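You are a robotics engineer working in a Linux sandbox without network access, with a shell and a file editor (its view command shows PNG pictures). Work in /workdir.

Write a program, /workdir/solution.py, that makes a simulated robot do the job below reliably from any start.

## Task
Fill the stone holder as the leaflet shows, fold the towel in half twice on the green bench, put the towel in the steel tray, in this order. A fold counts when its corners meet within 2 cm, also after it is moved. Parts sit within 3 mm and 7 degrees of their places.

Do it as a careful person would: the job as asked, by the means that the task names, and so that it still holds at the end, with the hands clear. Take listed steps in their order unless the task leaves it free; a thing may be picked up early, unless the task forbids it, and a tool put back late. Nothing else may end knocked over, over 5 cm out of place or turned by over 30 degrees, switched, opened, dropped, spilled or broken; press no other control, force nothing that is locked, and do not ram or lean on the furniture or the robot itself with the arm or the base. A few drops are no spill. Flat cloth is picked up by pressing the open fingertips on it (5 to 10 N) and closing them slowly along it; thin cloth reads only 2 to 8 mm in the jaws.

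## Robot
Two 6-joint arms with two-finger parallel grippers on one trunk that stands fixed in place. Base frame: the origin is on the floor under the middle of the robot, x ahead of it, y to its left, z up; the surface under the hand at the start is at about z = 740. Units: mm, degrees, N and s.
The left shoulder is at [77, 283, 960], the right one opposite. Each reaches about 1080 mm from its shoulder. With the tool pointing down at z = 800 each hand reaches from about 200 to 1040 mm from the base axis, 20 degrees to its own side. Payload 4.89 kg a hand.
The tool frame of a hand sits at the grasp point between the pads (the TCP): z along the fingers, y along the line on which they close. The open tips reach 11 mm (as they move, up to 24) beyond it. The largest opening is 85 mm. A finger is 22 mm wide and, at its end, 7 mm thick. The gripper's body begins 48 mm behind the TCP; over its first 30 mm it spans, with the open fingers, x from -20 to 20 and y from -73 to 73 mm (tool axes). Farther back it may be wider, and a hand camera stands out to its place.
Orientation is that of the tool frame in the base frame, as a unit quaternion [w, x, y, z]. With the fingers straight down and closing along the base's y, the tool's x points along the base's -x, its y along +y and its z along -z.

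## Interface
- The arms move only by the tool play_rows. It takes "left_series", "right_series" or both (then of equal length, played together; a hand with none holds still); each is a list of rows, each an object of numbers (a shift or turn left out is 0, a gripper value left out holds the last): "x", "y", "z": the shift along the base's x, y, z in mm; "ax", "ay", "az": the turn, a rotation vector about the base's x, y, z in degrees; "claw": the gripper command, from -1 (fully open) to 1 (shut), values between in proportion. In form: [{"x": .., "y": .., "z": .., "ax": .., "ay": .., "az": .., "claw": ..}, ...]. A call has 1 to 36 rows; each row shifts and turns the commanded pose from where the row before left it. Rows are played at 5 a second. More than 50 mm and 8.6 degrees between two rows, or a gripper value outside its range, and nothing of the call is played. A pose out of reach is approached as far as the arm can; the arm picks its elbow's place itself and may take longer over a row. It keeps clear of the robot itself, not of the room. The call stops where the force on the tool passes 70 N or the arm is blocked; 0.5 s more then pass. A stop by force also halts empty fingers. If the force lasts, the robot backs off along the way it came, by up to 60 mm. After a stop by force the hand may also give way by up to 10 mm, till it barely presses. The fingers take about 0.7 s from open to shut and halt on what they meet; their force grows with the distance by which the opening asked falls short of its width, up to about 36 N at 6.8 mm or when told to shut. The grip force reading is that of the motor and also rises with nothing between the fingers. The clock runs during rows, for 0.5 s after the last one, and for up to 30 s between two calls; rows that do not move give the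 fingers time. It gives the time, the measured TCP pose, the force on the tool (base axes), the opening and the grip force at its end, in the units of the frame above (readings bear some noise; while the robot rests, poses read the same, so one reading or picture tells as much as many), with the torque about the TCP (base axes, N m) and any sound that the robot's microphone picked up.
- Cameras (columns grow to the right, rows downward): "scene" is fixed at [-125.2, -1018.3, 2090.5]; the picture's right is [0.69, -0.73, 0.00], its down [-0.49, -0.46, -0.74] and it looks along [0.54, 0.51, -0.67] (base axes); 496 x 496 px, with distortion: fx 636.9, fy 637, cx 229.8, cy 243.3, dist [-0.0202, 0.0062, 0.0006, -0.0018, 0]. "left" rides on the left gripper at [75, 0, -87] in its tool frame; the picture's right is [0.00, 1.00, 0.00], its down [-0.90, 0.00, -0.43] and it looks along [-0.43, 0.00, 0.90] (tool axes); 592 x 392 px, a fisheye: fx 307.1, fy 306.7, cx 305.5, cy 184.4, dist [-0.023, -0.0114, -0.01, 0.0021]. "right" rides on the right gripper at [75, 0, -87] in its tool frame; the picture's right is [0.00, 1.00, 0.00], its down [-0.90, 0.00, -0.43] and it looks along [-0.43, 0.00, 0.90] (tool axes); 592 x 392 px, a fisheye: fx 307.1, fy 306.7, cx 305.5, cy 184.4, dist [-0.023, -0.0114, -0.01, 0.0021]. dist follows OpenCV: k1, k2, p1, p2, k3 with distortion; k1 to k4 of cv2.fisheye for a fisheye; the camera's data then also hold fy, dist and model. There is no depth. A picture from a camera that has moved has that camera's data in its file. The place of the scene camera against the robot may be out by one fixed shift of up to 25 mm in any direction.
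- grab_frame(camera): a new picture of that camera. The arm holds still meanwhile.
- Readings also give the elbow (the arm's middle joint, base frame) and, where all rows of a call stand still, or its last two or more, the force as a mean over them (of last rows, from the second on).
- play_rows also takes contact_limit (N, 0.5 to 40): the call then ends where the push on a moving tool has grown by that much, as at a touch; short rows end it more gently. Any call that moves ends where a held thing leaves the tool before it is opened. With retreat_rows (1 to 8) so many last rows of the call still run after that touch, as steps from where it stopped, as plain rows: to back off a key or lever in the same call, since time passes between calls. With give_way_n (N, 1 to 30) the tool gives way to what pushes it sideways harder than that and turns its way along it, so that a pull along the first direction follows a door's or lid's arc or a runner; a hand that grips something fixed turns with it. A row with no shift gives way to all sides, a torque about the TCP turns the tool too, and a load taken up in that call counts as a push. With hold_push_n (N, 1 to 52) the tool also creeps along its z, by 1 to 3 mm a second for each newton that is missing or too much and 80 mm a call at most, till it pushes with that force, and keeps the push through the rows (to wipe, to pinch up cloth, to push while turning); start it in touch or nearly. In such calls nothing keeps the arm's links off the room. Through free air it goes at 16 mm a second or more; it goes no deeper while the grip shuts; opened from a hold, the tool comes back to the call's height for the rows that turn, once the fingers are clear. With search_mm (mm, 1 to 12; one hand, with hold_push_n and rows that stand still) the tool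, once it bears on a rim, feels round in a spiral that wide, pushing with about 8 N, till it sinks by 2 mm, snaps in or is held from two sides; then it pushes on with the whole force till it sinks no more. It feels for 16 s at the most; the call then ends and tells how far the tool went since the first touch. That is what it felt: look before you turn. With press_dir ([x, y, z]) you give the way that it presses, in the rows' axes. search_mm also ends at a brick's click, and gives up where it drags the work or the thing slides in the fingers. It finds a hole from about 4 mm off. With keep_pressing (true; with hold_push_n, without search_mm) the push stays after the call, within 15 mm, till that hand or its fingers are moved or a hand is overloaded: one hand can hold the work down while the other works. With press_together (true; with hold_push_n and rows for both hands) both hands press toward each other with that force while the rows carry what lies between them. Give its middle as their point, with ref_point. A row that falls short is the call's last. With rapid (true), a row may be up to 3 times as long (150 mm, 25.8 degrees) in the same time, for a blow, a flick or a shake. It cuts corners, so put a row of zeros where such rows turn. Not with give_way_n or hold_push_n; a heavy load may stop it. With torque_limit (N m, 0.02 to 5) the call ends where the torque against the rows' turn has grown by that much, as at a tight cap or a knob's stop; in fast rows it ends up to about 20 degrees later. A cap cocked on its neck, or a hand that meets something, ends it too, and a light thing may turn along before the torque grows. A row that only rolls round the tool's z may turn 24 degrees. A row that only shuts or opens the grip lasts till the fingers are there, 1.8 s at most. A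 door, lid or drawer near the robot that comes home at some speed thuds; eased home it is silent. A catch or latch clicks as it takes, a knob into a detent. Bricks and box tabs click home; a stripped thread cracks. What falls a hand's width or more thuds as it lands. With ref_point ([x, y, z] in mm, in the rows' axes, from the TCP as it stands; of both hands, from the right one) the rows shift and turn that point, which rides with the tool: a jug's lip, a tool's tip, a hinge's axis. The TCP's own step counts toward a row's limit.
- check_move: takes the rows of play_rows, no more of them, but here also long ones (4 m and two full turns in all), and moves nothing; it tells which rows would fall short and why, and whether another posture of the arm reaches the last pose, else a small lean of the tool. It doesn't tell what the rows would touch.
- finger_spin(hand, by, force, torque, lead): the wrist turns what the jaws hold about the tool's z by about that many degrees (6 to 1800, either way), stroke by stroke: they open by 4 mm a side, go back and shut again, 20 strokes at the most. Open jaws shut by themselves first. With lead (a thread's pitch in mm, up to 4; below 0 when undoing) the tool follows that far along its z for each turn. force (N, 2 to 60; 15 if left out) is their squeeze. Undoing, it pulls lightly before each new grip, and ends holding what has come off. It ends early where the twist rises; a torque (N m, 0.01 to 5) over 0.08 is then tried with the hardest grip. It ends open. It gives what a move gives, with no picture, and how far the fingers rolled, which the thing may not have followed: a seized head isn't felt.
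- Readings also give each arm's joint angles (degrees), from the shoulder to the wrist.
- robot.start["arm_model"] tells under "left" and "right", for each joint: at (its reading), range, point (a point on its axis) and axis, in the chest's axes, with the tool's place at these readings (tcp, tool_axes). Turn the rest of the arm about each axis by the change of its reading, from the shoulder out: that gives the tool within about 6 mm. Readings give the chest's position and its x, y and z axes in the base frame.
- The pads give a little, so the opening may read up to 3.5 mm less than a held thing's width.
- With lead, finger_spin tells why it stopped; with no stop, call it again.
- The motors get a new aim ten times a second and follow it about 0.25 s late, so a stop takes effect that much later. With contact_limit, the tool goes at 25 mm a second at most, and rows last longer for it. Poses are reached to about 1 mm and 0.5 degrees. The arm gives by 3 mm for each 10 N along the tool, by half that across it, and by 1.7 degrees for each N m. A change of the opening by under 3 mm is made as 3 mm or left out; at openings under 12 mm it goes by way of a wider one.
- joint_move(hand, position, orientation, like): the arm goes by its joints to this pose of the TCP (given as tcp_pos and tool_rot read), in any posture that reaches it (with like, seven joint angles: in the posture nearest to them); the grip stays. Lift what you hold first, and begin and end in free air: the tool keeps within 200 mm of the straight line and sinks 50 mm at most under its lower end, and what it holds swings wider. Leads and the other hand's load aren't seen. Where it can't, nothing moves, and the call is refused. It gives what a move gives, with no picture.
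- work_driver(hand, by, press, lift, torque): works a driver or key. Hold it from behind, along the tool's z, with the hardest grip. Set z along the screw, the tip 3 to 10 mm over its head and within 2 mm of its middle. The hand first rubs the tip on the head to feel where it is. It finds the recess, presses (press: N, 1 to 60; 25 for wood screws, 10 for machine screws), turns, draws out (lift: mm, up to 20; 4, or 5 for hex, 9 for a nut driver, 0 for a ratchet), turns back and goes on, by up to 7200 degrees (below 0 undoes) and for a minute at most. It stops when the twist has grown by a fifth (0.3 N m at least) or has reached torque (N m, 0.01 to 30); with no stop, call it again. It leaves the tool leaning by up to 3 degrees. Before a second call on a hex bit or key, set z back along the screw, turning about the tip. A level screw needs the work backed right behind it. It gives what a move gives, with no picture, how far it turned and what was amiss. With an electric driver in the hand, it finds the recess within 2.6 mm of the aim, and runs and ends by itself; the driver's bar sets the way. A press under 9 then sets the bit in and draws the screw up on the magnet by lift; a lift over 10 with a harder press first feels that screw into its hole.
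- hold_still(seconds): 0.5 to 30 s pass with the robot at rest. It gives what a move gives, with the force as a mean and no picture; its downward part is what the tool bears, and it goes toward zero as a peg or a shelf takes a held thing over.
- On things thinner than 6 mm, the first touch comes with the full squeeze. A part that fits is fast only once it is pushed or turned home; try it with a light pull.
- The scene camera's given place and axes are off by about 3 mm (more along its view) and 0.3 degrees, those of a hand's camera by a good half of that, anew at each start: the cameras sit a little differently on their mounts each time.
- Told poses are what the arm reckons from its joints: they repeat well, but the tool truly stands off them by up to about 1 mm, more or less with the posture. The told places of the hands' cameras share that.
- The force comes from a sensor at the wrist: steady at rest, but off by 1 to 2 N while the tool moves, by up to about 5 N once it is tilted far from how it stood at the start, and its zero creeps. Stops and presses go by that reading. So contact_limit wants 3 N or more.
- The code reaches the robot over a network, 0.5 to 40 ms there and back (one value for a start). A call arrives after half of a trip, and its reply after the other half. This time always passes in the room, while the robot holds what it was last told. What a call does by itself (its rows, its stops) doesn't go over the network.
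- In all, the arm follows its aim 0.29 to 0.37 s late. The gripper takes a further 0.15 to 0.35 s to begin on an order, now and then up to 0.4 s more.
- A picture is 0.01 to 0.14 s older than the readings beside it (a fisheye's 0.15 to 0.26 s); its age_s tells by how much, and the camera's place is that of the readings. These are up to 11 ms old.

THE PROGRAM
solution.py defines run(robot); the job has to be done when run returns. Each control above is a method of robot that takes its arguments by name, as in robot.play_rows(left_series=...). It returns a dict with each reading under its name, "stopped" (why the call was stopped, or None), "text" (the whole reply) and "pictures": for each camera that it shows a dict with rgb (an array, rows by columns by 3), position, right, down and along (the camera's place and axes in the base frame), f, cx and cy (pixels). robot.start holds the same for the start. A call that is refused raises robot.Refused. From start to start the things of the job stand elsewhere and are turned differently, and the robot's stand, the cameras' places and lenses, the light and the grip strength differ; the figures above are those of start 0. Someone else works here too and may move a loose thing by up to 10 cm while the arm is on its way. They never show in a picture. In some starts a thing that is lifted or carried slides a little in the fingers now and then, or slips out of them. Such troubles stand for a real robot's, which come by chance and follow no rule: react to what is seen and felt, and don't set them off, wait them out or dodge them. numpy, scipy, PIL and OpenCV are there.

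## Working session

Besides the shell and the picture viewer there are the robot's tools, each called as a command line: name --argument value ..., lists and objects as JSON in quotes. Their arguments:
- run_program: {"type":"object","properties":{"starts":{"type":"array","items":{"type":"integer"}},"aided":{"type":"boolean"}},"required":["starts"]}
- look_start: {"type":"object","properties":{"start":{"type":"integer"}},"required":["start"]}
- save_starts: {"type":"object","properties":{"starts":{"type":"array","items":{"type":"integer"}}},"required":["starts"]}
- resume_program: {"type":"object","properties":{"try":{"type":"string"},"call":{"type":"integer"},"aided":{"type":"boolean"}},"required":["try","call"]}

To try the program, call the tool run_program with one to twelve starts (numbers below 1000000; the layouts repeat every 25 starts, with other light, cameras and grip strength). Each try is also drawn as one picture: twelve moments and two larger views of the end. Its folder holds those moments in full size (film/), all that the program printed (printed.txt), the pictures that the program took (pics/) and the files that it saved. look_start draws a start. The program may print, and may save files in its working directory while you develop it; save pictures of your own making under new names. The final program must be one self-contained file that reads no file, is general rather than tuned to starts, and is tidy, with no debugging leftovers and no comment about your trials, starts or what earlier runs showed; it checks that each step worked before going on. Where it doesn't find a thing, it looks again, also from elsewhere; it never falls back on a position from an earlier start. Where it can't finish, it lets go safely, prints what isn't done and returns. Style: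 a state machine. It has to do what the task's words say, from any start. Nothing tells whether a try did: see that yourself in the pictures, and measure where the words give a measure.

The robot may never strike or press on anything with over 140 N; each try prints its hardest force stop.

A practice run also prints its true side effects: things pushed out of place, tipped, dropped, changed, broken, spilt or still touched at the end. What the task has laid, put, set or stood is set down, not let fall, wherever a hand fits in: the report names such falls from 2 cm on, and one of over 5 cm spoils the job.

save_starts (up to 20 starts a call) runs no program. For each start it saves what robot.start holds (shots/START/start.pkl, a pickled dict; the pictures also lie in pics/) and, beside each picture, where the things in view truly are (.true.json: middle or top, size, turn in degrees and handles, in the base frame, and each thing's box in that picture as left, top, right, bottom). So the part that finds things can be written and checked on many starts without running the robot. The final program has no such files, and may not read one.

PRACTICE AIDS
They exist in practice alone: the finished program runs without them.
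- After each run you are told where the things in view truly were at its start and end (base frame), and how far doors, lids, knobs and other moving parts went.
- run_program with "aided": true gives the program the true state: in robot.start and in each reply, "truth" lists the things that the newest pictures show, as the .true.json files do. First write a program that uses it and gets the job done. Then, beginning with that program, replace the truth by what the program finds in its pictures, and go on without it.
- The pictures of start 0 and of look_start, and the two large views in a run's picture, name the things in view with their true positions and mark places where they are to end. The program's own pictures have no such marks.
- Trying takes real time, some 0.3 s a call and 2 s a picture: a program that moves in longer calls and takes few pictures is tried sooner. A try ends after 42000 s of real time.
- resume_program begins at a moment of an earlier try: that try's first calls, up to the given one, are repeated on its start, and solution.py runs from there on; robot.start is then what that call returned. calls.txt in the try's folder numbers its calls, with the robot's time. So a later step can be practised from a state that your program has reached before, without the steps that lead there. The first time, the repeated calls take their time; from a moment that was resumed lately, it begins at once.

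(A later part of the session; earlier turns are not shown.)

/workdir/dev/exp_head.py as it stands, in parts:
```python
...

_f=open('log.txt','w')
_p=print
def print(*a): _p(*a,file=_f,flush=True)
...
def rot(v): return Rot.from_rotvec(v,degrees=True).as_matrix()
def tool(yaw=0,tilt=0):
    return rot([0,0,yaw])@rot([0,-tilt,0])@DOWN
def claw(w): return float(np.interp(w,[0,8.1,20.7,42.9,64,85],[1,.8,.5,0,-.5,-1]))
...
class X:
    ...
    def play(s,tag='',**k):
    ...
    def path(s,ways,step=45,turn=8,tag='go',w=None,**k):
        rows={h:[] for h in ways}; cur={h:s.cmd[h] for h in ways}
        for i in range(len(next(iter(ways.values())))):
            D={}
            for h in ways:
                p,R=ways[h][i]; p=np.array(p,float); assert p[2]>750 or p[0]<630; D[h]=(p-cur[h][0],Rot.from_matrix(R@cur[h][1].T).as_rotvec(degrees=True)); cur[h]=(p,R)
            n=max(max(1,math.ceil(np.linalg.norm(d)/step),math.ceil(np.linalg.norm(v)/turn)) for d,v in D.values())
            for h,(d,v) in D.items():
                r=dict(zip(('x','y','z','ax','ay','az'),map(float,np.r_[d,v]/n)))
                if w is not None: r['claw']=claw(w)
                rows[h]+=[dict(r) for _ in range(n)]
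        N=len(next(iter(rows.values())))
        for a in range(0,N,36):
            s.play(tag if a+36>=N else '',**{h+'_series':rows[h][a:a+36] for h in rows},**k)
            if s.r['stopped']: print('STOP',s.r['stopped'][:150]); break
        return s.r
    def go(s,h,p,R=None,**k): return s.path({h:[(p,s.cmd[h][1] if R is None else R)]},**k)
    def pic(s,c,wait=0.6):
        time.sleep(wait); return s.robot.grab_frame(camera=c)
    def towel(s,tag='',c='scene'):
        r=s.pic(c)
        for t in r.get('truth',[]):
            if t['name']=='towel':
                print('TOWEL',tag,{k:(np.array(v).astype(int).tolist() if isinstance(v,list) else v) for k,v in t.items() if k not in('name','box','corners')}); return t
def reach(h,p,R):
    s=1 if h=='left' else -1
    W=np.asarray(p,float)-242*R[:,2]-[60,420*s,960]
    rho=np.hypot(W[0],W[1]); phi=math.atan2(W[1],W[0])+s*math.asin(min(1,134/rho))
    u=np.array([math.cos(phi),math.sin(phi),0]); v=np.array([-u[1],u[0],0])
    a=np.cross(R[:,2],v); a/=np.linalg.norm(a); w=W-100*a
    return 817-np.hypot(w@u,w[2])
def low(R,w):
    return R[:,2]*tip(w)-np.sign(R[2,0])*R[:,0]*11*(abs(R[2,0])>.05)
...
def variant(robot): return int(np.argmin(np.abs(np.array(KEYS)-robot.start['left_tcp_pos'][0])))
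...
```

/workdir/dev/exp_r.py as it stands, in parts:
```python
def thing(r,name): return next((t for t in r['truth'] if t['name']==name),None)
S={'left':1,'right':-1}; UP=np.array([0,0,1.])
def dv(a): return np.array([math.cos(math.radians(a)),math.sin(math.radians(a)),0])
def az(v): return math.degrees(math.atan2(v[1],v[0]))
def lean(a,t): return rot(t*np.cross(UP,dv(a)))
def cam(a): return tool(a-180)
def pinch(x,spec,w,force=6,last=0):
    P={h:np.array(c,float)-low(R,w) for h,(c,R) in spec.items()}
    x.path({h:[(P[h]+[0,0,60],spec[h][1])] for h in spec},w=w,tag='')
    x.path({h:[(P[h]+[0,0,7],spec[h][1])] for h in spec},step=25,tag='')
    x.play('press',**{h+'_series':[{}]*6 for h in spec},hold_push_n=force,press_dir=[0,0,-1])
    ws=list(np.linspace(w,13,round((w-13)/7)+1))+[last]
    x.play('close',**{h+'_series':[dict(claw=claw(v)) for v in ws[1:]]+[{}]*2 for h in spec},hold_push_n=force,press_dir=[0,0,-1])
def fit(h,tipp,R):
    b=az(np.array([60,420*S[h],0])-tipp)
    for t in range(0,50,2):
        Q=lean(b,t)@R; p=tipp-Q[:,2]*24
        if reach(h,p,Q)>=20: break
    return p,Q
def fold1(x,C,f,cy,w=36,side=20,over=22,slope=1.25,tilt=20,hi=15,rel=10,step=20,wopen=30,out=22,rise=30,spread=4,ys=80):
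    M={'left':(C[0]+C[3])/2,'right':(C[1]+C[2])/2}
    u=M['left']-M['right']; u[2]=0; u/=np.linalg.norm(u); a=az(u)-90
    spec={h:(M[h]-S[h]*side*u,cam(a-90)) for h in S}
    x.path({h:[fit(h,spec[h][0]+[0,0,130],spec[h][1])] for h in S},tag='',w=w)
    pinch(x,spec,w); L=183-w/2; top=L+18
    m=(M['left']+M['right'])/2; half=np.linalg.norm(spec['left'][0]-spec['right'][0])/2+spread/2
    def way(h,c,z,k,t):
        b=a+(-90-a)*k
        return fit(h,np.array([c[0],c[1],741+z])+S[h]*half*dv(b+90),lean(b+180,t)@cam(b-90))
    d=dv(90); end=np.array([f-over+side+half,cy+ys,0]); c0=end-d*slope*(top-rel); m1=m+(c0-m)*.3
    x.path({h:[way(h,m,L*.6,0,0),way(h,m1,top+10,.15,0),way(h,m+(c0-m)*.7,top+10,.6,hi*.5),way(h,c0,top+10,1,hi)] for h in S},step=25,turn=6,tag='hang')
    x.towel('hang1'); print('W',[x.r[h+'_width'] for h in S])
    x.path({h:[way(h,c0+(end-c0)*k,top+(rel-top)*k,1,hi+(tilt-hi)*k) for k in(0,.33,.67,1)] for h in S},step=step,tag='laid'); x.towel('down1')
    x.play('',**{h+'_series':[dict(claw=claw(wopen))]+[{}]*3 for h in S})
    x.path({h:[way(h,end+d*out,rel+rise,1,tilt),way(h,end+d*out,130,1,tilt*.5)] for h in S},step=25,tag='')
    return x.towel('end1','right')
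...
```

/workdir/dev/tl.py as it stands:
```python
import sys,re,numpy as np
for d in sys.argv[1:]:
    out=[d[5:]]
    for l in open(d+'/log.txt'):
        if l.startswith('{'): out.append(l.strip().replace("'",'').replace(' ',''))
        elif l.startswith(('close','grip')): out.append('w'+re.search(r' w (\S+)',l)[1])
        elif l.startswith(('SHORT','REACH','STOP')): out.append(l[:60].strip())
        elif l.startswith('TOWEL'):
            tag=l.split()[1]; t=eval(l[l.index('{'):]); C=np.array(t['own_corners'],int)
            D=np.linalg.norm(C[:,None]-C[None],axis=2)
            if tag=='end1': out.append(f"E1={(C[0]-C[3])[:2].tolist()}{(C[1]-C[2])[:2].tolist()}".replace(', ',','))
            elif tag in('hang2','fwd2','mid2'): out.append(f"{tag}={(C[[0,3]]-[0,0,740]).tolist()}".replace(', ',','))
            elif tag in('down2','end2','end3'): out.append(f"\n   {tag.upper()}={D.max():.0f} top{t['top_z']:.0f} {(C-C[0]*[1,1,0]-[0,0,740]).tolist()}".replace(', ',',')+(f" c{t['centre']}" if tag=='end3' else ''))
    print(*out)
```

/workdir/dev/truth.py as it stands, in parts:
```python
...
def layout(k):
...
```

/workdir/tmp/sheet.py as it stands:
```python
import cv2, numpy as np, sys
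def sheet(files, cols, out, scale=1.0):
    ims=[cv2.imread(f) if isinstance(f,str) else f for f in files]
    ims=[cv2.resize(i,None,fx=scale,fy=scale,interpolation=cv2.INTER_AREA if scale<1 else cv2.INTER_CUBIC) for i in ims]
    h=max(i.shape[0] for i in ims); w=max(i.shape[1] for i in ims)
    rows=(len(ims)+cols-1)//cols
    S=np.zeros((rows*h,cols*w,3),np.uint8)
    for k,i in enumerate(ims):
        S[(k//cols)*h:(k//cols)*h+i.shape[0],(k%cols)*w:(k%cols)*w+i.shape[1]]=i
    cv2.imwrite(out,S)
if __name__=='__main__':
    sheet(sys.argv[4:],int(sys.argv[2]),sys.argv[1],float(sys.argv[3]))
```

run_program --starts '[6,31,56,81]' --aided true

```text
start 6: the program ran to its end; ended at 52 s after 32 calls; force stops 0; side effects: none; picture: runs/024_start6/film.png
truly, at the start (base frame, mm): coarse water stone middle [720.0, -101.0, 765.0], turned -85.0 degrees; medium water stone middle [722.0, -172.0, 765.0], turned -106.0 degrees; fine water stone middle [773.0, -241.0, 765.0], turned -79.0 degrees; leather strop middle [753.0, -305.0, 763.0], turned -100.0 degrees; long slip stone middle [829.0, -379.0, 762.0], turned 56.0 degrees; short slip stone middle [682.0, -367.0, 762.0], turned -128.0 degrees; rubbing stone middle [699.0, 555.0, 767.0], turned 157.0 degrees; polishing bar middle [706.0, 342.0, 770.0], turned 109.0 degrees; honing oil flask middle [745.0, 397.0, 790.0], turned 76.0 degrees; towel middle [855.0, 130.0, 742.0], its own corners [[678.0, 286.0, 741.0], [678.0, -26.0, 741.0], [1033.0, -25.0, 741.0], [1033.0, 286.0, 742.0]], 96% lying open; green bench top [985.0, 130.0, 740.0], turned -90.0 degrees; cloth tray top [934.0, 474.0, 744.0], turned -68.0 degrees
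truly, at the end (base frame, mm): coarse water stone middle [720.0, -101.0, 765.0], turned -85.0 degrees; medium water stone middle [722.0, -172.0, 765.0], turned -106.0 degrees; fine water stone middle [773.0, -241.0, 765.0], turned -79.0 degrees; leather strop middle [753.0, -305.0, 763.0], turned -100.0 degrees; long slip stone middle [829.0, -379.0, 762.0], turned 56.0 degrees; short slip stone middle [682.0, -367.0, 762.0], turned -128.0 degrees; rubbing stone middle [699.0, 555.0, 767.0], turned 157.0 degrees; polishing bar middle [706.0, 342.0, 770.0], turned 109.0 degrees; honing oil flask middle [745.0, 397.0, 790.0], turned 76.0 degrees; towel middle [753.0, 90.0, 744.0], its own corners [[834.0, 6.0, 741.0], [821.0, 2.0, 746.0], [833.0, 3.0, 743.0], [830.0, 4.0, 742.0]], 26% lying open; green bench top [985.0, 130.0, 740.0], turned -90.0 degrees; cloth tray top [934.0, 474.0, 744.0], turned -68.0 degrees; steel tray middle [934.0, 474.0, 751.0], turned -68.0 degrees

start 31: the program ran to its end; ended at 53 s after 32 calls; force stops 0; side effects: none; picture: runs/024_start31/film.png
truly, at the start (base frame, mm): coarse water stone middle [720.0, -101.0, 765.0], turned -85.0 degrees; medium water stone middle [722.0, -172.0, 765.0], turned -106.0 degrees; fine water stone middle [773.0, -241.0, 765.0], turned -79.0 degrees; leather strop middle [753.0, -305.0, 763.0], turned -100.0 degrees; long slip stone middle [829.0, -379.0, 762.0], turned 56.0 degrees; short slip stone middle [682.0, -367.0, 762.0], turned -128.0 degrees; rubbing stone middle [699.0, 555.0, 767.0], turned 157.0 degrees; polishing bar middle [706.0, 342.0, 770.0], turned 109.0 degrees; honing oil flask middle [745.0, 397.0, 790.0], turned 76.0 degrees; towel middle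 [855.0, 130.0, 742.0], its own corners [[678.0, 286.0, 741.0], [678.0, -26.0, 741.0], [1033.0, -25.0, 741.0], [1033.0, 286.0, 742.0]], 96% lying open; green bench top [985.0, 130.0, 740.0], turned -90.0 degrees; cloth tray top [934.0, 474.0, 744.0], turned -68.0 degrees; steel tray middle [934.0, 474.0, 751.0], turned -68.0 degrees
truly, at the end (base frame, mm): coarse water stone middle [720.0, -101.0, 765.0], turned -85.0 degrees; medium water stone middle [722.0, -172.0, 765.0], turned -106.0 degrees; fine water stone middle [773.0, -241.0, 765.0], turned -79.0 degrees; leather strop middle [753.0, -305.0, 763.0], turned -100.0 degrees; long slip stone middle [829.0, -379.0, 762.0], turned 56.0 degrees; short slip stone middle [682.0, -367.0, 762.0], turned -128.0 degrees; rubbing stone middle [699.0, 555.0, 767.0], turned 157.0 degrees; polishing bar middle [706.0, 342.0, 770.0], turned 109.0 degrees; honing oil flask middle [745.0, 397.0, 790.0], turned 76.0 degrees; towel middle [753.0, 89.0, 743.0], its own corners [[836.0, 6.0, 741.0], [821.0, 2.0, 746.0], [832.0, 3.0, 743.0], [831.0, 4.0, 742.0]], 26% lying open; green bench top [985.0, 130.0, 740.0], turned -90.0 degrees; steel tray middle [934.0, 474.0, 751.0], turned -68.0 degrees

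start 56: the program ran to its end; ended at 57 s after 32 calls; force stops 0; side effects: none; picture: runs/024_start56/film.png
truly, at the start (base frame, mm): coarse water stone middle [720.0, -101.0, 765.0], turned -85.0 degrees; medium water stone middle [722.0, -172.0, 765.0], turned -106.0 degrees; fine water stone middle [773.0, -241.0, 765.0], turned -79.0 degrees; leather strop middle [753.0, -305.0, 763.0], turned -100.0 degrees; long slip stone middle [829.0, -379.0, 762.0], turned 56.0 degrees; short slip stone middle [682.0, -367.0, 762.0], turned -128.0 degrees; rubbing stone middle [699.0, 555.0, 767.0], turned 157.0 degrees; polishing bar middle [706.0, 342.0, 770.0], turned 109.0 degrees; honing oil flask middle [745.0, 397.0, 790.0], turned 76.0 degrees; towel middle [855.0, 130.0, 742.0], its own corners [[678.0, 286.0, 741.0], [678.0, -26.0, 741.0], [1033.0, -25.0, 741.0], [1033.0, 286.0, 742.0]], 96% lying open; green bench top [985.0, 130.0, 740.0], turned -90.0 degrees; cloth tray top [934.0, 474.0, 744.0], turned -68.0 degrees
truly, at the end (base frame, mm): coarse water stone middle [720.0, -101.0, 765.0], turned -85.0 degrees; medium water stone middle [722.0, -172.0, 765.0], turned -106.0 degrees; fine water stone middle [773.0, -241.0, 765.0], turned -79.0 degrees; leather strop middle [753.0, -305.0, 763.0], turned -100.0 degrees; long slip stone middle [829.0, -379.0, 762.0], turned 56.0 degrees; short slip stone middle [682.0, -367.0, 762.0], turned -128.0 degrees; rubbing stone middle [699.0, 555.0, 767.0], turned 157.0 degrees; polishing bar middle [706.0, 342.0, 770.0], turned 109.0 degrees; honing oil flask middle [745.0, 397.0, 790.0], turned 76.0 degrees; towel middle [753.0, 88.0, 744.0], its own corners [[834.0, 4.0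, 741.0], [819.0, 0.0, 746.0], [833.0, 1.0, 743.0], [829.0, 2.0, 742.0]], 25% lying open; green bench top [985.0, 130.0, 740.0], turned -90.0 degrees; cloth tray top [934.0, 474.0, 744.0], turned -68.0 degrees; steel tray middle [934.0, 474.0, 751.0], turned -68.0 degrees

start 81: the program ran to its end; ended at 61 s after 32 calls; force stops 0; side effects: none; picture: runs/024_start81/film.png
truly, at the start (base frame, mm): coarse water stone middle [720.0, -101.0, 765.0], turned -85.0 degrees; medium water stone middle [722.0, -172.0, 765.0], turned -106.0 degrees; fine water stone middle [773.0, -241.0, 765.0], turned -79.0 degrees; leather strop middle [753.0, -305.0, 763.0], turned -100.0 degrees; long slip stone middle [829.0, -379.0, 762.0], turned 56.0 degrees; short slip stone middle [682.0, -367.0, 762.0], turned -128.0 degrees; rubbing stone middle [699.0, 555.0, 767.0], turned 157.0 degrees; polishing bar middle [706.0, 342.0, 770.0], turned 109.0 degrees; honing oil flask middle [745.0, 397.0, 790.0], turned 76.0 degrees; towel middle [855.0, 130.0, 742.0], its own corners [[678.0, 286.0, 741.0], [678.0, -26.0, 741.0], [1033.0, -25.0, 741.0], [1033.0, 286.0, 742.0]], 96% lying open; green bench top [985.0, 130.0, 740.0], turned -90.0 degrees; cloth tray top [934.0, 474.0, 744.0], turned -68.0 degrees
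truly, at the end (base frame, mm): coarse water stone middle [720.0, -101.0, 765.0], turned -85.0 degrees; medium water stone middle [722.0, -172.0, 765.0], turned -106.0 degrees; fine water stone middle [773.0, -241.0, 765.0], turned -79.0 degrees; leather strop middle [753.0, -305.0, 763.0], turned -100.0 degrees; long slip stone middle [829.0, -379.0, 762.0], turned 56.0 degrees; short slip stone middle [682.0, -367.0, 762.0], turned -128.0 degrees; rubbing stone middle [699.0, 555.0, 767.0], turned 157.0 degrees; polishing bar middle [706.0, 342.0, 770.0], turned 109.0 degrees; honing oil flask middle [745.0, 397.0, 790.0], turned 76.0 degrees; towel middle [753.0, 88.0, 744.0], its own corners [[833.0, 4.0, 741.0], [819.0, 1.0, 746.0], [832.0, 1.0, 744.0], [828.0, 2.0, 742.0]], 25% lying open; green bench top [985.0, 130.0, 740.0], turned -90.0 degrees; steel tray middle [934.0, 474.0, 751.0], turned -68.0 degrees
```

```bash
cd /workdir; python3 dev/tl.py runs/024*;  python3 tmp/sheet.py tmp/a.png 3 0.8 $(ls runs/024_start31/pics/*.png | tail -9)
```

```text
024_start31 {top:115,mid:65} w2.5 w2.5 E1=[6,2][6,1] w4.8 w4.0 hang2=[[827,3,1],[821,2,3]] fwd2=[[827,3,1],[821,2,3]] 
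   DOWN2=48 top777 [[0,0,1],[-33,-3,32],[-31,-3,37],[-4,-2,6]] 
   END2=16 top757 [[0,0,1],[-15,-4,6],[-4,-3,3],[-5,-2,2]]
024_start56 {t1:0,short:7} w2.8 w2.4 E1=[6,2][6,1] w4.5 w2.8 hang2=[[826,2,1],[820,0,3]] fwd2=[[827,2,1],[821,0,3]] 
   DOWN2=53 top778 [[0,0,1],[-39,-3,32],[-38,-3,38],[-5,-2,6]] 
   END2=16 top759 [[0,0,1],[-15,-4,6],[-1,-3,3],[-5,-2,2]]
024_start6 {} w2.4 w2.4 E1=[5,2][5,1] w4.5 w2.4 hang2=[[827,4,1],[822,3,3]] fwd2=[[827,4,1],[822,3,3]] 
   DOWN2=48 top778 [[0,0,1],[-32,-2,32],[-30,-3,38],[-5,-1,7]] 
   END2=14 top759 [[0,0,1],[-13,-4,6],[-1,-3,3],[-4,-2,2]]
024_start81 {top:135,mid:100} w2.4 w2.4 E1=[6,1][6,1] w4.4 w2.7 hang2=[[826,2,1],[821,1,3]] fwd2=[[827,2,1],[821,1,3]] 
   DOWN2=46 top778 [[0,0,1],[-31,-2,32],[-28,-2,38],[-5,-1,7]] 
   END2=15 top759 [[0,0,1],[-14,-3,6],[-1,-3,4],[-5,-2,2]]
```

View /workdir/tmp/a.png

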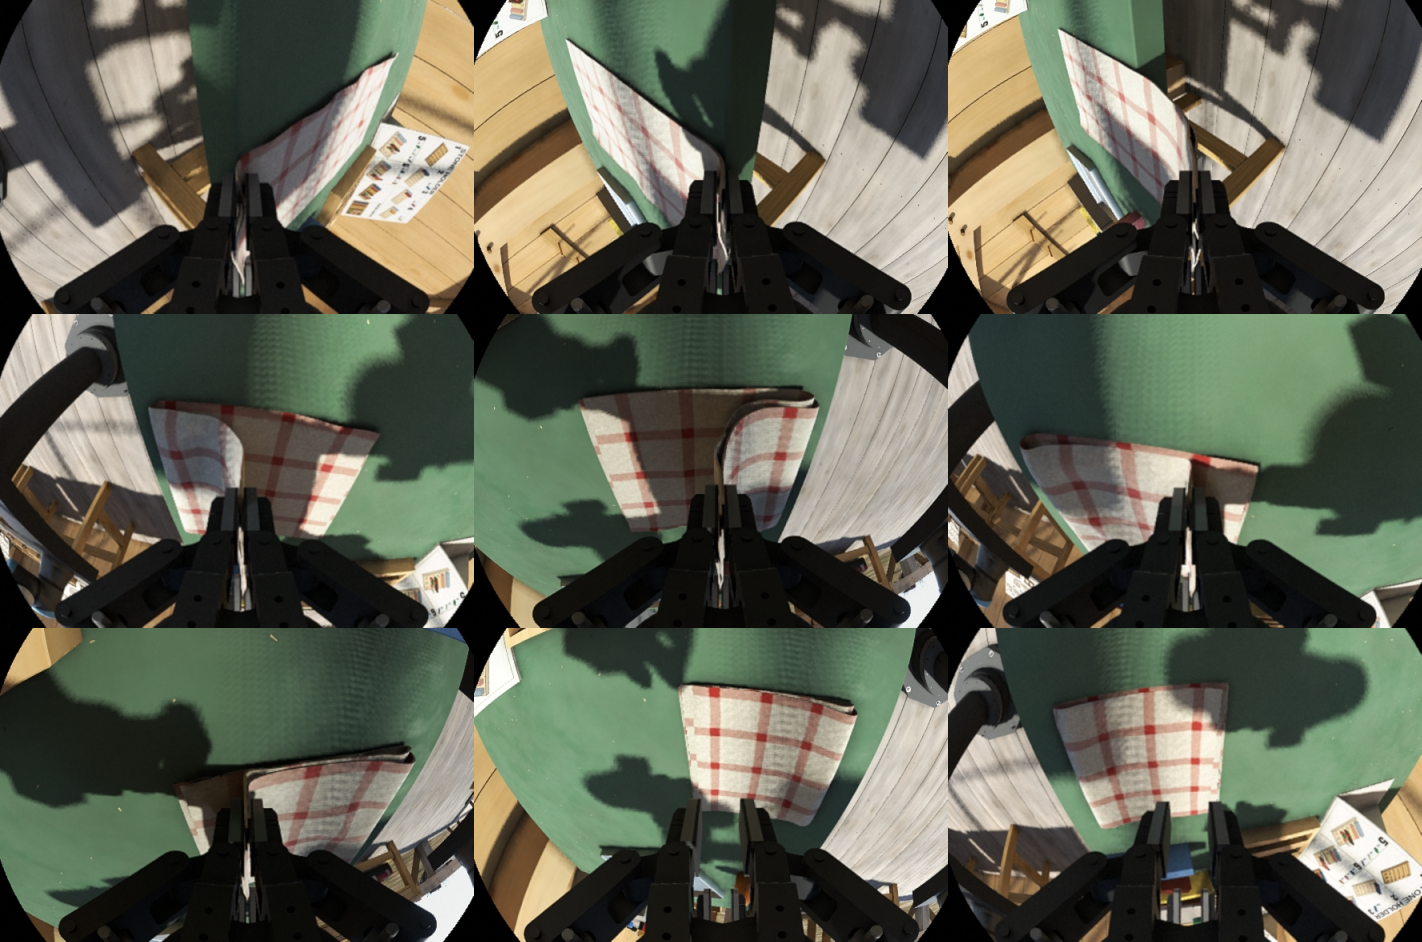

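```bash
cd /workdir
tail -5 runs/024_start6/calls.txt | cut -c1-120
cat >> dev/exp_r.py <<'E'
def twist(x,t,a0,a1,shift=(0,0),w=85,force=6,rate=4,tag='end2'):
    c=np.array(t['centre'],float); c[2]=746; h='left'; R=cam(a0+90)
    P=c-low(R,w); x.go(h,P+[0,0,60],R,w=w,tag=''); x.go(h,P+[0,0,12],R,step=25,tag='')
    x.play('press',left_series=[{}]*6,hold_push_n=force,press_dir=[0,0,-1])
    n=int(max(abs(a1-a0)/rate,np.hypot(*shift)/10))
    x.play('twist',left_series=[dict(az=(a1-a0)/n,x=shift[0]/n,y=shift[1]/n)]*n,hold_push_n=force,press_dir=[0,0,-1])
    x.go(h,x.cmd[h][0]+[0,0,120],tag=''); return x.towel(tag,'left')
E
cat > tmp/run.py <<'E'
def run(robot):
    x=X(robot); x.go('right',[560,-150,950],tool(0,10),tag=''); t=x.towel('end2','left')
    t=twist(x,t,135,65,(30,0))
    t=twist(x,t,65,135,force=3,rate=6)
    t=twist(x,t,135,65,w=60,force=12,rate=6)
E
cat dev/exp_head.py dev/exp_r.py tmp/run.py > solution.py; python3 dev/mock.py
```

```text
28 47.6 s play_rows
29 48.6 s play_rows
30 51.3 s play_rows
31 51.9 s grab_frame
32 52.5 s grab_frame
mock ok t=26
```

resume_program --try "024_start6" --call 30 --aided true

```text
start 6: the program ran to its end; ended at 85 s after 20 calls; force stops 0; side effects: none; picture: runs/025_start6/film.png
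truly, at the start (base frame, mm): coarse water stone middle [720.0, -101.0, 765.0], turned -85.0 degrees; medium water stone middle [722.0, -172.0, 765.0], turned -106.0 degrees; fine water stone middle [773.0, -241.0, 765.0], turned -79.0 degrees; leather strop middle [753.0, -305.0, 763.0], turned -100.0 degrees; long slip stone middle [829.0, -379.0, 762.0], turned 56.0 degrees; short slip stone middle [682.0, -367.0, 762.0], turned -128.0 degrees; rubbing stone middle [699.0, 555.0, 767.0], turned 157.0 degrees; polishing bar middle [706.0, 342.0, 770.0], turned 109.0 degrees; honing oil flask middle [745.0, 397.0, 790.0], turned 76.0 degrees; towel middle [855.0, 130.0, 742.0], its own corners [[678.0, 286.0, 741.0], [678.0, -26.0, 741.0], [1033.0, -25.0, 741.0], [1033.0, 286.0, 742.0]], 96% lying open; green bench top [985.0, 130.0, 740.0], turned -90.0 degrees; cloth tray top [934.0, 474.0, 744.0], turned -68.0 degrees
truly, at the end (base frame, mm): coarse water stone middle [720.0, -101.0, 765.0], turned -85.0 degrees; medium water stone middle [722.0, -172.0, 765.0], turned -106.0 degrees; fine water stone middle [773.0, -241.0, 765.0], turned -79.0 degrees; leather strop middle [753.0, -305.0, 763.0], turned -100.0 degrees; long slip stone middle [829.0, -379.0, 762.0], turned 56.0 degrees; short slip stone middle [682.0, -367.0, 762.0], turned -128.0 degrees; rubbing stone middle [699.0, 555.0, 767.0], turned 157.0 degrees; polishing bar middle [706.0, 342.0, 770.0], turned 109.0 degrees; honing oil flask middle [745.0, 397.0, 790.0], turned 76.0 degrees; towel middle [786.0, 90.0, 743.0], its own corners [[699.0, 12.0, 741.0], [696.0, 26.0, 746.0], [696.0, 14.0, 743.0], [697.0, 17.0, 742.0]], 26% lying open; green bench top [985.0, 130.0, 740.0], turned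 -90.0 degrees; cloth tray top [934.0, 474.0, 744.0], turned -68.0 degrees; steel tray middle [934.0, 474.0, 751.0], turned -68.0 degrees
```

```bash
cd /workdir; python3 dev/tl.py runs/025*; grep "^twist" runs/025*/log.txt;  python3 tmp/sheet.py tmp/a.png 2 0.7 $(ls runs/025_start6/pics/*.png | tail -4)
```

```text
025_start6 
   END2=14 top759 [[0,0,1],[-13,-4,6],[-1,-3,3],[-4,-2,2]] 
   END2=16 top756 [[0,0,1],[-10,12,6],[-4,1,3],[-4,4,2]] 
   END2=14 top755 [[0,0,1],[-13,2,6],[-3,-2,3],[-5,0,2]] STOP stopped in row 3 (left hand): the held thing left the t 
   END2=15 top756 [[0,0,1],[-3,14,6],[-3,2,3],[-2,5,2]]
twist l [783.1  88.7 753.6] [  0.    0.  -24.6] w 85.5 g 2.1 F [-0.2, -0.4, 6.3]  t 66.1
twist l [782.8  88.7 754.2] [-0.1 -0.2 44.8] w 85.2 g 1.3 F [0.4, 0.4, 2.5]  t 74.7
twist l [785.6  89.4 761.1] [  0.1  -0.2 -24.8] w 60.9 g 3.6 F [0.6, -0.2, 12.5]  t 83.3
```

View /workdir/tmp/a.png

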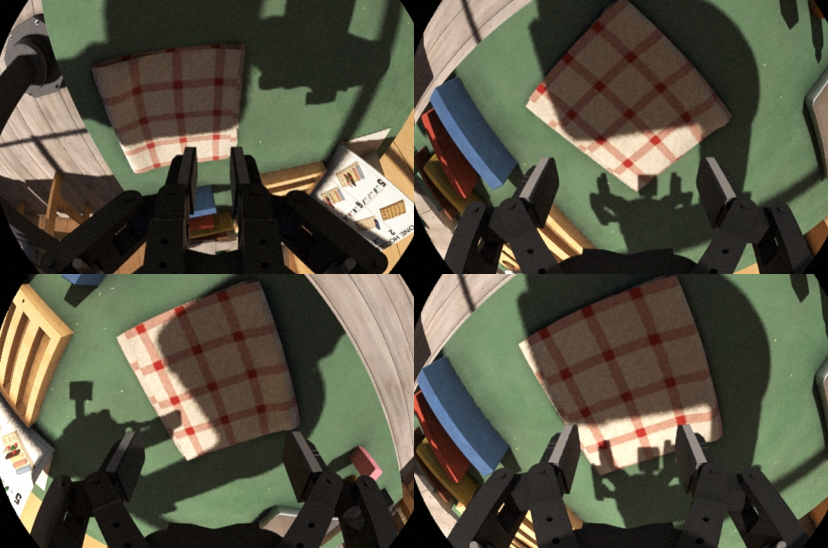

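```bash
cd /workdir
python3 -c "
from dev.truth import *
import numpy as np
for k in range(25):
    L=layout(k); b=L['green bench']['top']; f=b[0]-345; cy=b[1]; C=np.array(L['towel']['own_corners'])[:,:2]; T=L.get('cloth tray')
    m=C.mean(0); u=(C[3]+C[2]-C[0]-C[1])/2; v=(C[0]+C[3]-C[1]-C[2])/2
    sk=u@v/np.linalg.norm(v)
    y=T['yaw']; low=T['top'][1]-117.5*(abs(np.cos(np.radians(y)))+abs(np.sin(np.radians(y))))
    print(k,int(f),int(cy),'towel',(m-[f,cy]).round().astype(int),'yaw',round(np.degrees(np.arctan2(u[1],u[0]))),'dim',round(np.linalg.norm(u)),round(np.linalg.norm(v)),'skew',round(sk),'tray',int(T['top'][0]-f),int(T['top'][1]-cy),int(y),'low',int(low-cy))
"
```

```text
0 640 80 towel [216   0] yaw 0 dim 355 312 skew 0 tray 332 316 -90 low 198
1 590 80 towel [216   0] yaw 0 dim 355 312 skew 0 tray 312 368 -78 low 228
2 590 30 towel [216   0] yaw 0 dim 355 312 skew 0 tray 279 311 -81 low 176
3 590 30 towel [216   0] yaw 0 dim 355 312 skew 0 tray 323 351 -69 low 199
4 590 -20 towel [216   0] yaw 0 dim 355 311 skew 1 tray 321 339 -77 low 198
5 640 130 towel [216   0] yaw 0 dim 355 311 skew 1 tray 276 322 -82 low 189
6 640 130 towel [216   0] yaw 0 dim 355 312 skew 0 tray 294 344 -68 low 191
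7 590 80 towel [244  29] yaw 2 dim 354 312 skew 0 tray 223 366 -117 low 207
8 590 -20 towel [216   0] yaw 0 dim 355 311 skew 1 tray 286 345 -103 low 204
9 590 80 towel [199 -11] yaw 9 dim 355 309 skew 0 tray 331 316 -108 low 167
10 590 80 towel [216   0] yaw 0 dim 355 311 skew 1 tray 355 307 -94 low 181
11 590 -20 towel [213  14] yaw 0 dim 355 312 skew 0 tray 325 382 -102 low 242
12 590 80 towel [216   0] yaw 0 dim 355 311 skew 1 tray 291 367 -77 low 226
13 590 -20 towel [196  31] yaw -3 dim 354 311 skew 1 tray 337 357 -84 low 227
14 590 130 towel [216   0] yaw 0 dim 355 312 skew 0 tray 324 325 -98 low 192
15 590 -20 towel [198  22] yaw -6 dim 355 311 skew 0 tray 336 374 -110 low 223
16 640 30 towel [190  30] yaw 0 dim 355 311 skew 0 tray 267 366 -84 low 236
17 640 30 towel [216   0] yaw 0 dim 355 312 skew 0 tray 279 309 -100 low 172
18 590 -20 towel [203  26] yaw 2 dim 355 312 skew 1 tray 336 334 -113 low 179
19 590 -20 towel [216   0] yaw 0 dim 355 312 skew 0 tray 339 326 -63 low 167
20 590 30 towel [206  24] yaw 1 dim 355 311 skew 0 tray 306 351 -89 low 231
21 590 80 towel [254  22] yaw -1 dim 357 313 skew -2 tray 316 382 -73 low 235
22 590 -20 towel [216   0] yaw 0 dim 355 312 skew 0 tray 253 307 -95 low 179
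23 590 180 towel [229  24] yaw 0 dim 355 311 skew 0 tray 296 371 -102 low 231
24 640 30 towel [216   0] yaw 0 dim 355 312 skew 0 tray 293 361 -59 low 199
```

```bash
cd /workdir; cp dev/exp_r.py dev/exp_r_old.py; python3 - <<'E'
s=open('dev/exp_r.py').read()
s=s[:s.index('def fold1(')]
s+='''def fold1(x,C,f,cy,w=36,side=20,slope=1.2,tilt=20,hi=18,rel=10,step=20,wopen=30,out=22,rise=30,spread=4):
    M={'left':(C[0]+C[3])/2,'right':(C[1]+C[2])/2}
    u=M['left']-M['right']; u[2]=0; u/=np.linalg.norm(u); a=az(u)-90
    spec={h:(M[h]-S[h]*side*u,cam(a+90*S[h])) for h in S}
    x.path({h:[fit(h,spec[h][0]+[0,0,130],spec[h][1])] for h in S},tag='',w=w)
    pinch(x,spec,w); L=183-w/2; top=L+18
    m=(M['left']+M['right'])/2; half=np.linalg.norm(spec['left'][0]-spec['right'][0])/2+spread/2
    def way(h,c,z,k,t):
        b=a*(1-k)
        return fit(h,np.array([c[0],c[1],741+z])+S[h]*half*dv(b+90),lean(b+180,t)@cam(b+90*S[h]))
    d=dv(180); end=np.array([f+70,cy,0]); c0=end-d*slope*(top-rel); m1=m+(c0-m)*.3
    x.path({h:[way(h,m,L*.6,0,0),way(h,m1,top+10,.5,hi*.5),way(h,c0,top+10,1,hi)] for h in S},step=25,turn=6,tag='hang')
    x.path({h:[way(h,c0+(end-c0)*k,top+(rel-top)*k,1,hi+(tilt-hi)*k) for k in(0,.33,.67,1)] for h in S},step=step,tag='laid')
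    x.play('',**{h+'_series':[dict(claw=claw(wopen))]+[{}]*3 for h in S})
    x.path({h:[way(h,end+d*out,rel+rise,1,tilt),way(h,end+d*out,130,1,tilt*.5)] for h in S},step=25,tag='')
    return x.towel('end1','right')
def face(h,t,splay):
    return rot([0,-t,0])@rot([-S[h]*splay,0,0])@cam(90*S[h])
def tips(h,x,y,z,t,splay=0):
    R=face(h,t,splay); p=np.array([x,y,740+z],float)-24*R[:,2]
    if reach(h,p,R)<15: print('REACH',h,p.round(),round(reach(h,p,R)))
    return p,R
def shove(x,c,e,a0,turn,w=85,force=5,rate=5,tag='end2'):
    c=np.r_[c[:2],746.]; h='left'; R=cam(a0); shift=np.array(e[:2])-c[:2]
    P=c-low(R,w); x.go(h,P+[0,0,110],R,tag=''); x.go(h,P+[0,0,60],R,w=w,tag=''); x.go(h,P+[0,0,12],R,step=25,tag='')
    x.play('press',left_series=[{}]*6,hold_push_n=force,press_dir=[0,0,-1])
    n=min(36,int(max(abs(turn)/rate,np.hypot(*shift)/10)))
    x.play('twist',left_series=[dict(az=turn/n,x=shift[0]/n,y=shift[1]/n)]*n,hold_push_n=force,press_dir=[0,0,-1])
    x.go(h,x.cmd[h][0]+[0,0,130],tag=''); return x.towel(tag,'left')
def fold2(x,C,f,cy,t=45,t1=-12,side=22,sp=20,pull=100,top=128,mid=80,zend=16,wo=20,step=20,short=2,out=25):
    yo=(C[0][1]+C[3][1])/2; ys=yo-177; xe=(C[0][0]+C[3][0])/2
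    Y={'left':yo-side,'right':ys+side}; g=f-6; depth=g-xe; print('depth',depth)
    def P(pts,dy=0,**k): return x.path({h:[tips(h,a,Y[h]+dy,b,c,sp) for a,b,c in pts] for h in S},**k)
    x.path({'right':[([560,Y['right']-60,930],cam(270))],'left':[([640,Y['left']+80,930],cam(130))]},tag='')
    P([(f-70,90,t*.7),(f-60,4,t)],w=44,tag='')
    P([(g,4,t)],step=20,tag='in')
    x.play('grip',**{h+'_series':[dict(claw=claw(w)) for w in(30,18,0)]+[{}]*2 for h in S})
    P([(g-15,20,t),(g-pull+5,35,t)],step=20,tag='pull'); T=x.towel('pull2','left')
    Q=np.array(T['own_corners'],float); e=(Q[1]+Q[2])/2; xf=e[0]-159; L=159-depth
    P([(xf-L*.55,mid,t*.6),(xf,top,t*.15),(xf+L*.5,mid+10,t1*.6)],step=step,tag='fwd'); T=x.towel('f2','left'); x.pic('right',0)
    Q=np.array(T['own_corners'],float); e=(Q[1]+Q[2])/2; dy=e[1]-yo-2; xt=e[0]-depth-short
    P([(xt-20,zend+25,t1),(xt,zend,t1)],dy=dy,step=step,tag='end')
    P([(xt,zend+2,t1)],dy=dy,w=wo,tag=''); x.play('',**{h+'_series':[{}]*2 for h in S})
    P([(xt+out,zend+20,t1*.5),(xt+out,60,0),(xt-20,120,10)],dy=dy,step=15,tag='')
    return x.towel('end2','left')
def drag(x,t,T,b,w=40,force=7,inset=24,high=50,step=15,stop=86,last=0,tl=15):
    Q=np.array(t['corners'],float); F=np.array(t['own_corners']).mean(0)
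    C=Q[np.argmax(np.linalg.norm(Q-F,axis=1))]; a=az(C-F); c=C-dv(a)*inset; c[2]=745
    R=cam(a+90-0); R=cam(a+90) if 0 else cam(a+180); h='left'
    x.go(h,c+[0,0,130],R,tag='',w=w); pinch(x,{h:(c,R)},w,force,last)
    e=T+dv(b)*stop
    def way(p,z,t): return fit(h,np.array([p[0],p[1],741+z]),lean(b+180,t)@cam(b+180))
    x.path({h:[way(c+dv(a)*20,high*.75,0),way(c+dv(a)*70,high,0),way(T,high,tl*.5),way(e-dv(b)*40,high*.8,tl),way(e,18,tl)]},step=step,tag=''); x.towel('down3','left')
    x.play('',left_series=[dict(claw=claw(26))]+[{}]*3)
    x.path({h:[way(e,70,tl)]},step=20,tag='')
    x.go(h,T+[-20,0,170],tool(0,25),tag=''); return x.towel('end3','left')
'''
s=s.replace("R=cam(a+90-0); R=cam(a+90) if 0 else cam(a+180); h='left'","R=cam(a+180); h='left'")
open('dev/exp_r.py','w').write(s)
E
python3 - <<'E'
import sys; sys.path.insert(0,'/workdir')
exec(open('/workdir/dev/exp_head.py').read().replace("open('log.txt'","open('/tmp/l.txt'"));exec(open('/workdir/dev/exp_r.py').read())
_p(cam(67+180).round(2)); _p(cam(67+90).round(2))
E
```

```text
[[-0.39 -0.92  0.  ]
 [-0.92  0.39  0.  ]
 [ 0.    0.   -1.  ]]
[[-0.92  0.39  0.  ]
 [ 0.39  0.92  0.  ]
 [ 0.    0.   -1.  ]]
```

```bash
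cd /workdir; sed -i 's/R=cam(a+180); h=.left./R=cam(a+ax); h="left"/; s/lean(b+180,t)@cam(b+180))/lean(b+180,t)@cam(b+ax))/; s/last=0,tl=15)/last=0,tl=15,ax=90)/' dev/exp_r.py
cat > tmp/run.py <<'E'
def run(robot):
    x=X(robot); t=x.towel('start'); C=np.array(t['own_corners']); f,cy=640,130; tray=thing(robot.start,'cloth tray')
    v=[dict(),dict(high=38),dict(ax=180,inset=30,w=36),dict(high=65,last=5)][variant(robot)%4]
    print(v); t=fold1(x,C,f,cy); C=np.array(t['own_corners'],float)
    x.go('right',[560,-150,950],cam(250),tag='')
    c=np.mean(t['corners'],0); t=shove(x,c,[f+159-27,cy-30],180,90,tag='end1'); C=np.array(t['own_corners'],float)
    t=fold2(x,C,f,cy); x.go('right',[560,-200,950],cam(200),tag='')
    T=np.array(tray['top']); b=tray['yaw']+135; c=np.mean(t['corners'],0)
    t=shove(x,c,T-dv(b)*295,245,b-229,rate=6)
    drag(x,t,T,b,**v)
E
cat dev/exp_head.py dev/exp_r.py tmp/run.py > solution.py; sed -i 's/assert p\[2\]>750 or p\[0\]<630;/assert p[2]>750 or p[0]<630,p;/' dev/exp_head.py; python3 dev/mock.py
```

```text
mock ok t=103
```

run_program --starts '[6,31,56,81]' --aided true

```text
start 6: the program ran to its end; ended at 119 s after 52 calls; force stops 0; side effects: none; picture: runs/026_start6/film.png
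truly, at the start (base frame, mm): coarse water stone middle [720.0, -101.0, 765.0], turned -85.0 degrees; medium water stone middle [722.0, -172.0, 765.0], turned -106.0 degrees; fine water stone middle [773.0, -241.0, 765.0], turned -79.0 degrees; leather strop middle [753.0, -305.0, 763.0], turned -100.0 degrees; long slip stone middle [829.0, -379.0, 762.0], turned 56.0 degrees; short slip stone middle [682.0, -367.0, 762.0], turned -128.0 degrees; rubbing stone middle [699.0, 555.0, 767.0], turned 157.0 degrees; polishing bar middle [706.0, 342.0, 770.0], turned 109.0 degrees; honing oil flask middle [745.0, 397.0, 790.0], turned 76.0 degrees; towel middle [855.0, 130.0, 742.0], its own corners [[678.0, 286.0, 741.0], [678.0, -26.0, 741.0], [1033.0, -25.0, 741.0], [1033.0, 286.0, 742.0]], 96% lying open; green bench top [985.0, 130.0, 740.0], turned -90.0 degrees; cloth tray top [934.0, 474.0, 744.0], turned -68.0 degrees
truly, at the end (base frame, mm): coarse water stone middle [720.0, -101.0, 765.0], turned -85.0 degrees; medium water stone middle [722.0, -172.0, 765.0], turned -106.0 degrees; fine water stone middle [773.0, -241.0, 765.0], turned -79.0 degrees; leather strop middle [753.0, -305.0, 763.0], turned -100.0 degrees; long slip stone middle [829.0, -379.0, 762.0], turned 56.0 degrees; short slip stone middle [682.0, -367.0, 762.0], turned -128.0 degrees; rubbing stone middle [699.0, 555.0, 767.0], turned 157.0 degrees; polishing bar middle [706.0, 342.0, 770.0], turned 109.0 degrees; honing oil flask middle [745.0, 397.0, 790.0], turned 76.0 degrees; towel middle [931.0, 474.0, 748.0], its own corners [[865.0, 380.0, 748.0], [889.0, 368.0, 745.0], [884.0, 368.0, 747.0], [865.0, 378.0, 746.0]], 27% lying open; green bench top [985.0, 130.0, 740.0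], turned -90.0 degrees; cloth tray top [934.0, 474.0, 744.0], turned -68.0 degrees; steel tray middle [934.0, 474.0, 751.0], turned -68.0 degrees

start 31: the program ran to its end; ended at 128 s after 52 calls; force stops 0; side effects: none; picture: runs/026_start31/film.png
truly, at the start (base frame, mm): coarse water stone middle [720.0, -101.0, 765.0], turned -85.0 degrees; medium water stone middle [722.0, -172.0, 765.0], turned -106.0 degrees; fine water stone middle [773.0, -241.0, 765.0], turned -79.0 degrees; leather strop middle [753.0, -305.0, 763.0], turned -100.0 degrees; long slip stone middle [829.0, -379.0, 762.0], turned 56.0 degrees; short slip stone middle [682.0, -367.0, 762.0], turned -128.0 degrees; rubbing stone middle [699.0, 555.0, 767.0], turned 157.0 degrees; polishing bar middle [706.0, 342.0, 770.0], turned 109.0 degrees; honing oil flask middle [745.0, 397.0, 790.0], turned 76.0 degrees; towel middle [855.0, 130.0, 742.0], its own corners [[678.0, 286.0, 741.0], [678.0, -26.0, 741.0], [1033.0, -25.0, 741.0], [1033.0, 286.0, 742.0]], 96% lying open; green bench top [985.0, 130.0, 740.0], turned -90.0 degrees; cloth tray top [934.0, 474.0, 744.0], turned -68.0 degrees; steel tray middle [934.0, 474.0, 751.0], turned -68.0 degrees
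truly, at the end (base frame, mm): coarse water stone middle [720.0, -101.0, 765.0], turned -85.0 degrees; medium water stone middle [722.0, -172.0, 765.0], turned -106.0 degrees; fine water stone middle [773.0, -241.0, 765.0], turned -79.0 degrees; leather strop middle [753.0, -305.0, 763.0], turned -100.0 degrees; long slip stone middle [829.0, -379.0, 762.0], turned 56.0 degrees; short slip stone middle [682.0, -367.0, 762.0], turned -128.0 degrees; rubbing stone middle [699.0, 555.0, 767.0], turned 157.0 degrees; polishing bar middle [706.0, 342.0, 770.0], turned 109.0 degrees; honing oil flask middle [745.0, 397.0, 790.0], turned 76.0 degrees; towel middle [946.0, 455.0, 750.0], its own corners [[907.0, 352.0, 775.0], [946.0, 359.0, 778.0], [942.0, 359.0, 780.0], [900.0, 343.0, 769.0]], 28% lying open; green bench top [985.0, 130.0, 740.0], turned -90.0 degrees; cloth tray top [943.0, 495.0, 744.0], turned -68.0 degrees; steel tray middle [943.0, 495.0, 751.0], turned -68.0 degrees

start 56: the program ran to its end; ended at 127 s after 52 calls; force stops 0; side effects: none; picture: runs/026_start56/film.png
truly, at the start (base frame, mm): coarse water stone middle [720.0, -101.0, 765.0], turned -85.0 degrees; medium water stone middle [722.0, -172.0, 765.0], turned -106.0 degrees; fine water stone middle [773.0, -241.0, 765.0], turned -79.0 degrees; leather strop middle [753.0, -305.0, 763.0], turned -100.0 degrees; long slip stone middle [829.0, -379.0, 762.0], turned 56.0 degrees; short slip stone middle [682.0, -367.0, 762.0], turned -128.0 degrees; rubbing stone middle [699.0, 555.0, 767.0], turned 157.0 degrees; polishing bar middle [706.0, 342.0, 770.0], turned 109.0 degrees; honing oil flask middle [745.0, 397.0, 790.0], turned 76.0 degrees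; towel middle [855.0, 130.0, 742.0], its own corners [[678.0, 286.0, 741.0], [678.0, -26.0, 741.0], [1033.0, -25.0, 741.0], [1033.0, 286.0, 742.0]], 96% lying open; green bench top [985.0, 130.0, 740.0], turned -90.0 degrees; cloth tray top [934.0, 474.0, 744.0], turned -68.0 degrees
truly, at the end (base frame, mm): coarse water stone middle [720.0, -101.0, 765.0], turned -85.0 degrees; medium water stone middle [722.0, -172.0, 765.0], turned -106.0 degrees; fine water stone middle [773.0, -241.0, 765.0], turned -79.0 degrees; leather strop middle [753.0, -305.0, 763.0], turned -100.0 degrees; long slip stone middle [829.0, -379.0, 762.0], turned 56.0 degrees; short slip stone middle [682.0, -367.0, 762.0], turned -128.0 degrees; rubbing stone middle [699.0, 555.0, 767.0], turned 157.0 degrees; polishing bar middle [706.0, 342.0, 770.0], turned 109.0 degrees; honing oil flask middle [745.0, 397.0, 790.0], turned 76.0 degrees; towel middle [934.0, 483.0, 748.0], its own corners [[862.0, 388.0, 747.0], [886.0, 384.0, 745.0], [882.0, 384.0, 747.0], [862.0, 389.0, 745.0]], 26% lying open; green bench top [985.0, 130.0, 740.0], turned -90.0 degrees; cloth tray top [935.0, 475.0, 744.0], turned -68.0 degrees; steel tray middle [935.0, 475.0, 751.0], turned -68.0 degrees

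start 81: the program ran to its end; ended at 114 s after 52 calls; force stops 0; side effects: none; picture: runs/026_start81/film.png
truly, at the start (base frame, mm): coarse water stone middle [720.0, -101.0, 765.0], turned -85.0 degrees; medium water stone middle [722.0, -172.0, 765.0], turned -106.0 degrees; fine water stone middle [773.0, -241.0, 765.0], turned -79.0 degrees; leather strop middle [753.0, -305.0, 763.0], turned -100.0 degrees; long slip stone middle [829.0, -379.0, 762.0], turned 56.0 degrees; short slip stone middle [682.0, -367.0, 762.0], turned -128.0 degrees; rubbing stone middle [699.0, 555.0, 767.0], turned 157.0 degrees; polishing bar middle [706.0, 342.0, 770.0], turned 109.0 degrees; honing oil flask middle [745.0, 397.0, 790.0], turned 76.0 degrees; towel middle [855.0, 130.0, 742.0], its own corners [[678.0, 286.0, 741.0], [678.0, -26.0, 741.0], [1033.0, -25.0, 741.0], [1033.0, 286.0, 742.0]], 96% lying open; green bench top [985.0, 130.0, 740.0], turned -90.0 degrees; cloth tray top [934.0, 474.0, 744.0], turned -68.0 degrees
truly, at the end (base frame, mm): coarse water stone middle [720.0, -101.0, 765.0], turned -85.0 degrees; medium water stone middle [722.0, -172.0, 765.0], turned -106.0 degrees; fine water stone middle [773.0, -241.0, 765.0], turned -79.0 degrees; leather strop middle [753.0, -305.0, 763.0], turned -100.0 degrees; long slip stone middle [829.0, -379.0, 762.0], turned 56.0 degrees; short slip stone middle [682.0, -367.0, 762.0], turned -128.0 degrees; rubbing stone middle [699.0, 555.0, 767.0], turned 157.0 degrees; polishing bar middle [706.0, 342.0, 770.0], turned 109.0 degrees; honing oil flask middle [745.0, 397.0, 790.0], turned 76.0 degrees; towel middle [826.0, 208.0, 744.0], its own corners [[777.0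, 104.0, 744.0], [804.0, 104.0, 741.0], [802.0, 102.0, 743.0], [761.0, 99.0, 741.0]], 29% lying open; green bench top [985.0, 130.0, 740.0], turned -90.0 degrees; cloth tray top [934.0, 474.0, 744.0], turned -68.0 degrees; steel tray middle [934.0, 474.0, 751.0], turned -68.0 degrees
```

```bash
cd /workdir; python3 dev/tl.py runs/026*;  python3 tmp/sheet.py tmp/a.png 4 0.6 $(for s in 6 31 56 81; do ls runs/026_start$s/pics/*.png | tail -2; done)
```

```text
026_start31 {high:38} w2.5 w3.2 E1=[-2,4][-1,4] E1=[-4,-2][-3,0] w3.2 w6.5 
   END2=44 top759 [[0,0,7],[-34,6,1],[-31,6,3],[9,-2,1]] 
   END2=45 top756 [[0,0,6],[37,5,1],[35,4,3],[-7,-2,1]] w4.8 
   END3=50 top780 [[0,0,35],[39,7,38],[35,7,40],[-7,-9,29]] c[946, 455, 750]
026_start56 {ax:180,inset:30,w:36} w2.8 w2.4 E1=[-3,6][-1,5] E1=[-5,-2][-5,0] w3.8 w9.4 
   END2=19 top761 [[0,0,3],[-19,3,1],[-15,4,3],[-1,0,1]] 
   END2=20 top759 [[0,0,3],[20,3,1],[16,2,3],[1,0,1]] w2.4 
   END3=25 top772 [[0,0,7],[24,-4,5],[20,-4,7],[0,1,5]] c[934, 483, 748]
026_start6 {} w2.4 w2.4 E1=[-2,4][-1,4] E1=[-4,-1][-4,-1] w3.6 w9.6 
   END2=18 top761 [[0,0,4],[-17,4,1],[-13,5,3],[1,0,1]] 
   END2=19 top758 [[0,0,3],[19,2,1],[16,0,3],[0,-1,1]] w3.9 
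   END3=27 top764 [[0,0,8],[24,-12,5],[19,-12,7],[0,-2,6]] c[931, 474, 748]
026_start81 {high:65,last:5} w2.4 w2.4 E1=[-2,4][-1,4] E1=[-4,-2][-3,0] w3.2 w8.3 
   END2=41 top760 [[0,0,6],[-21,3,1],[-20,6,3],[20,-3,1]] 
   END2=43 top760 [[0,0,4],[26,3,1],[24,2,3],[-17,-3,1]] w4.4 
   END3=43 top760 [[0,0,4],[27,0,1],[25,-2,3],[-16,-5,1]] c[826, 208, 744]
```

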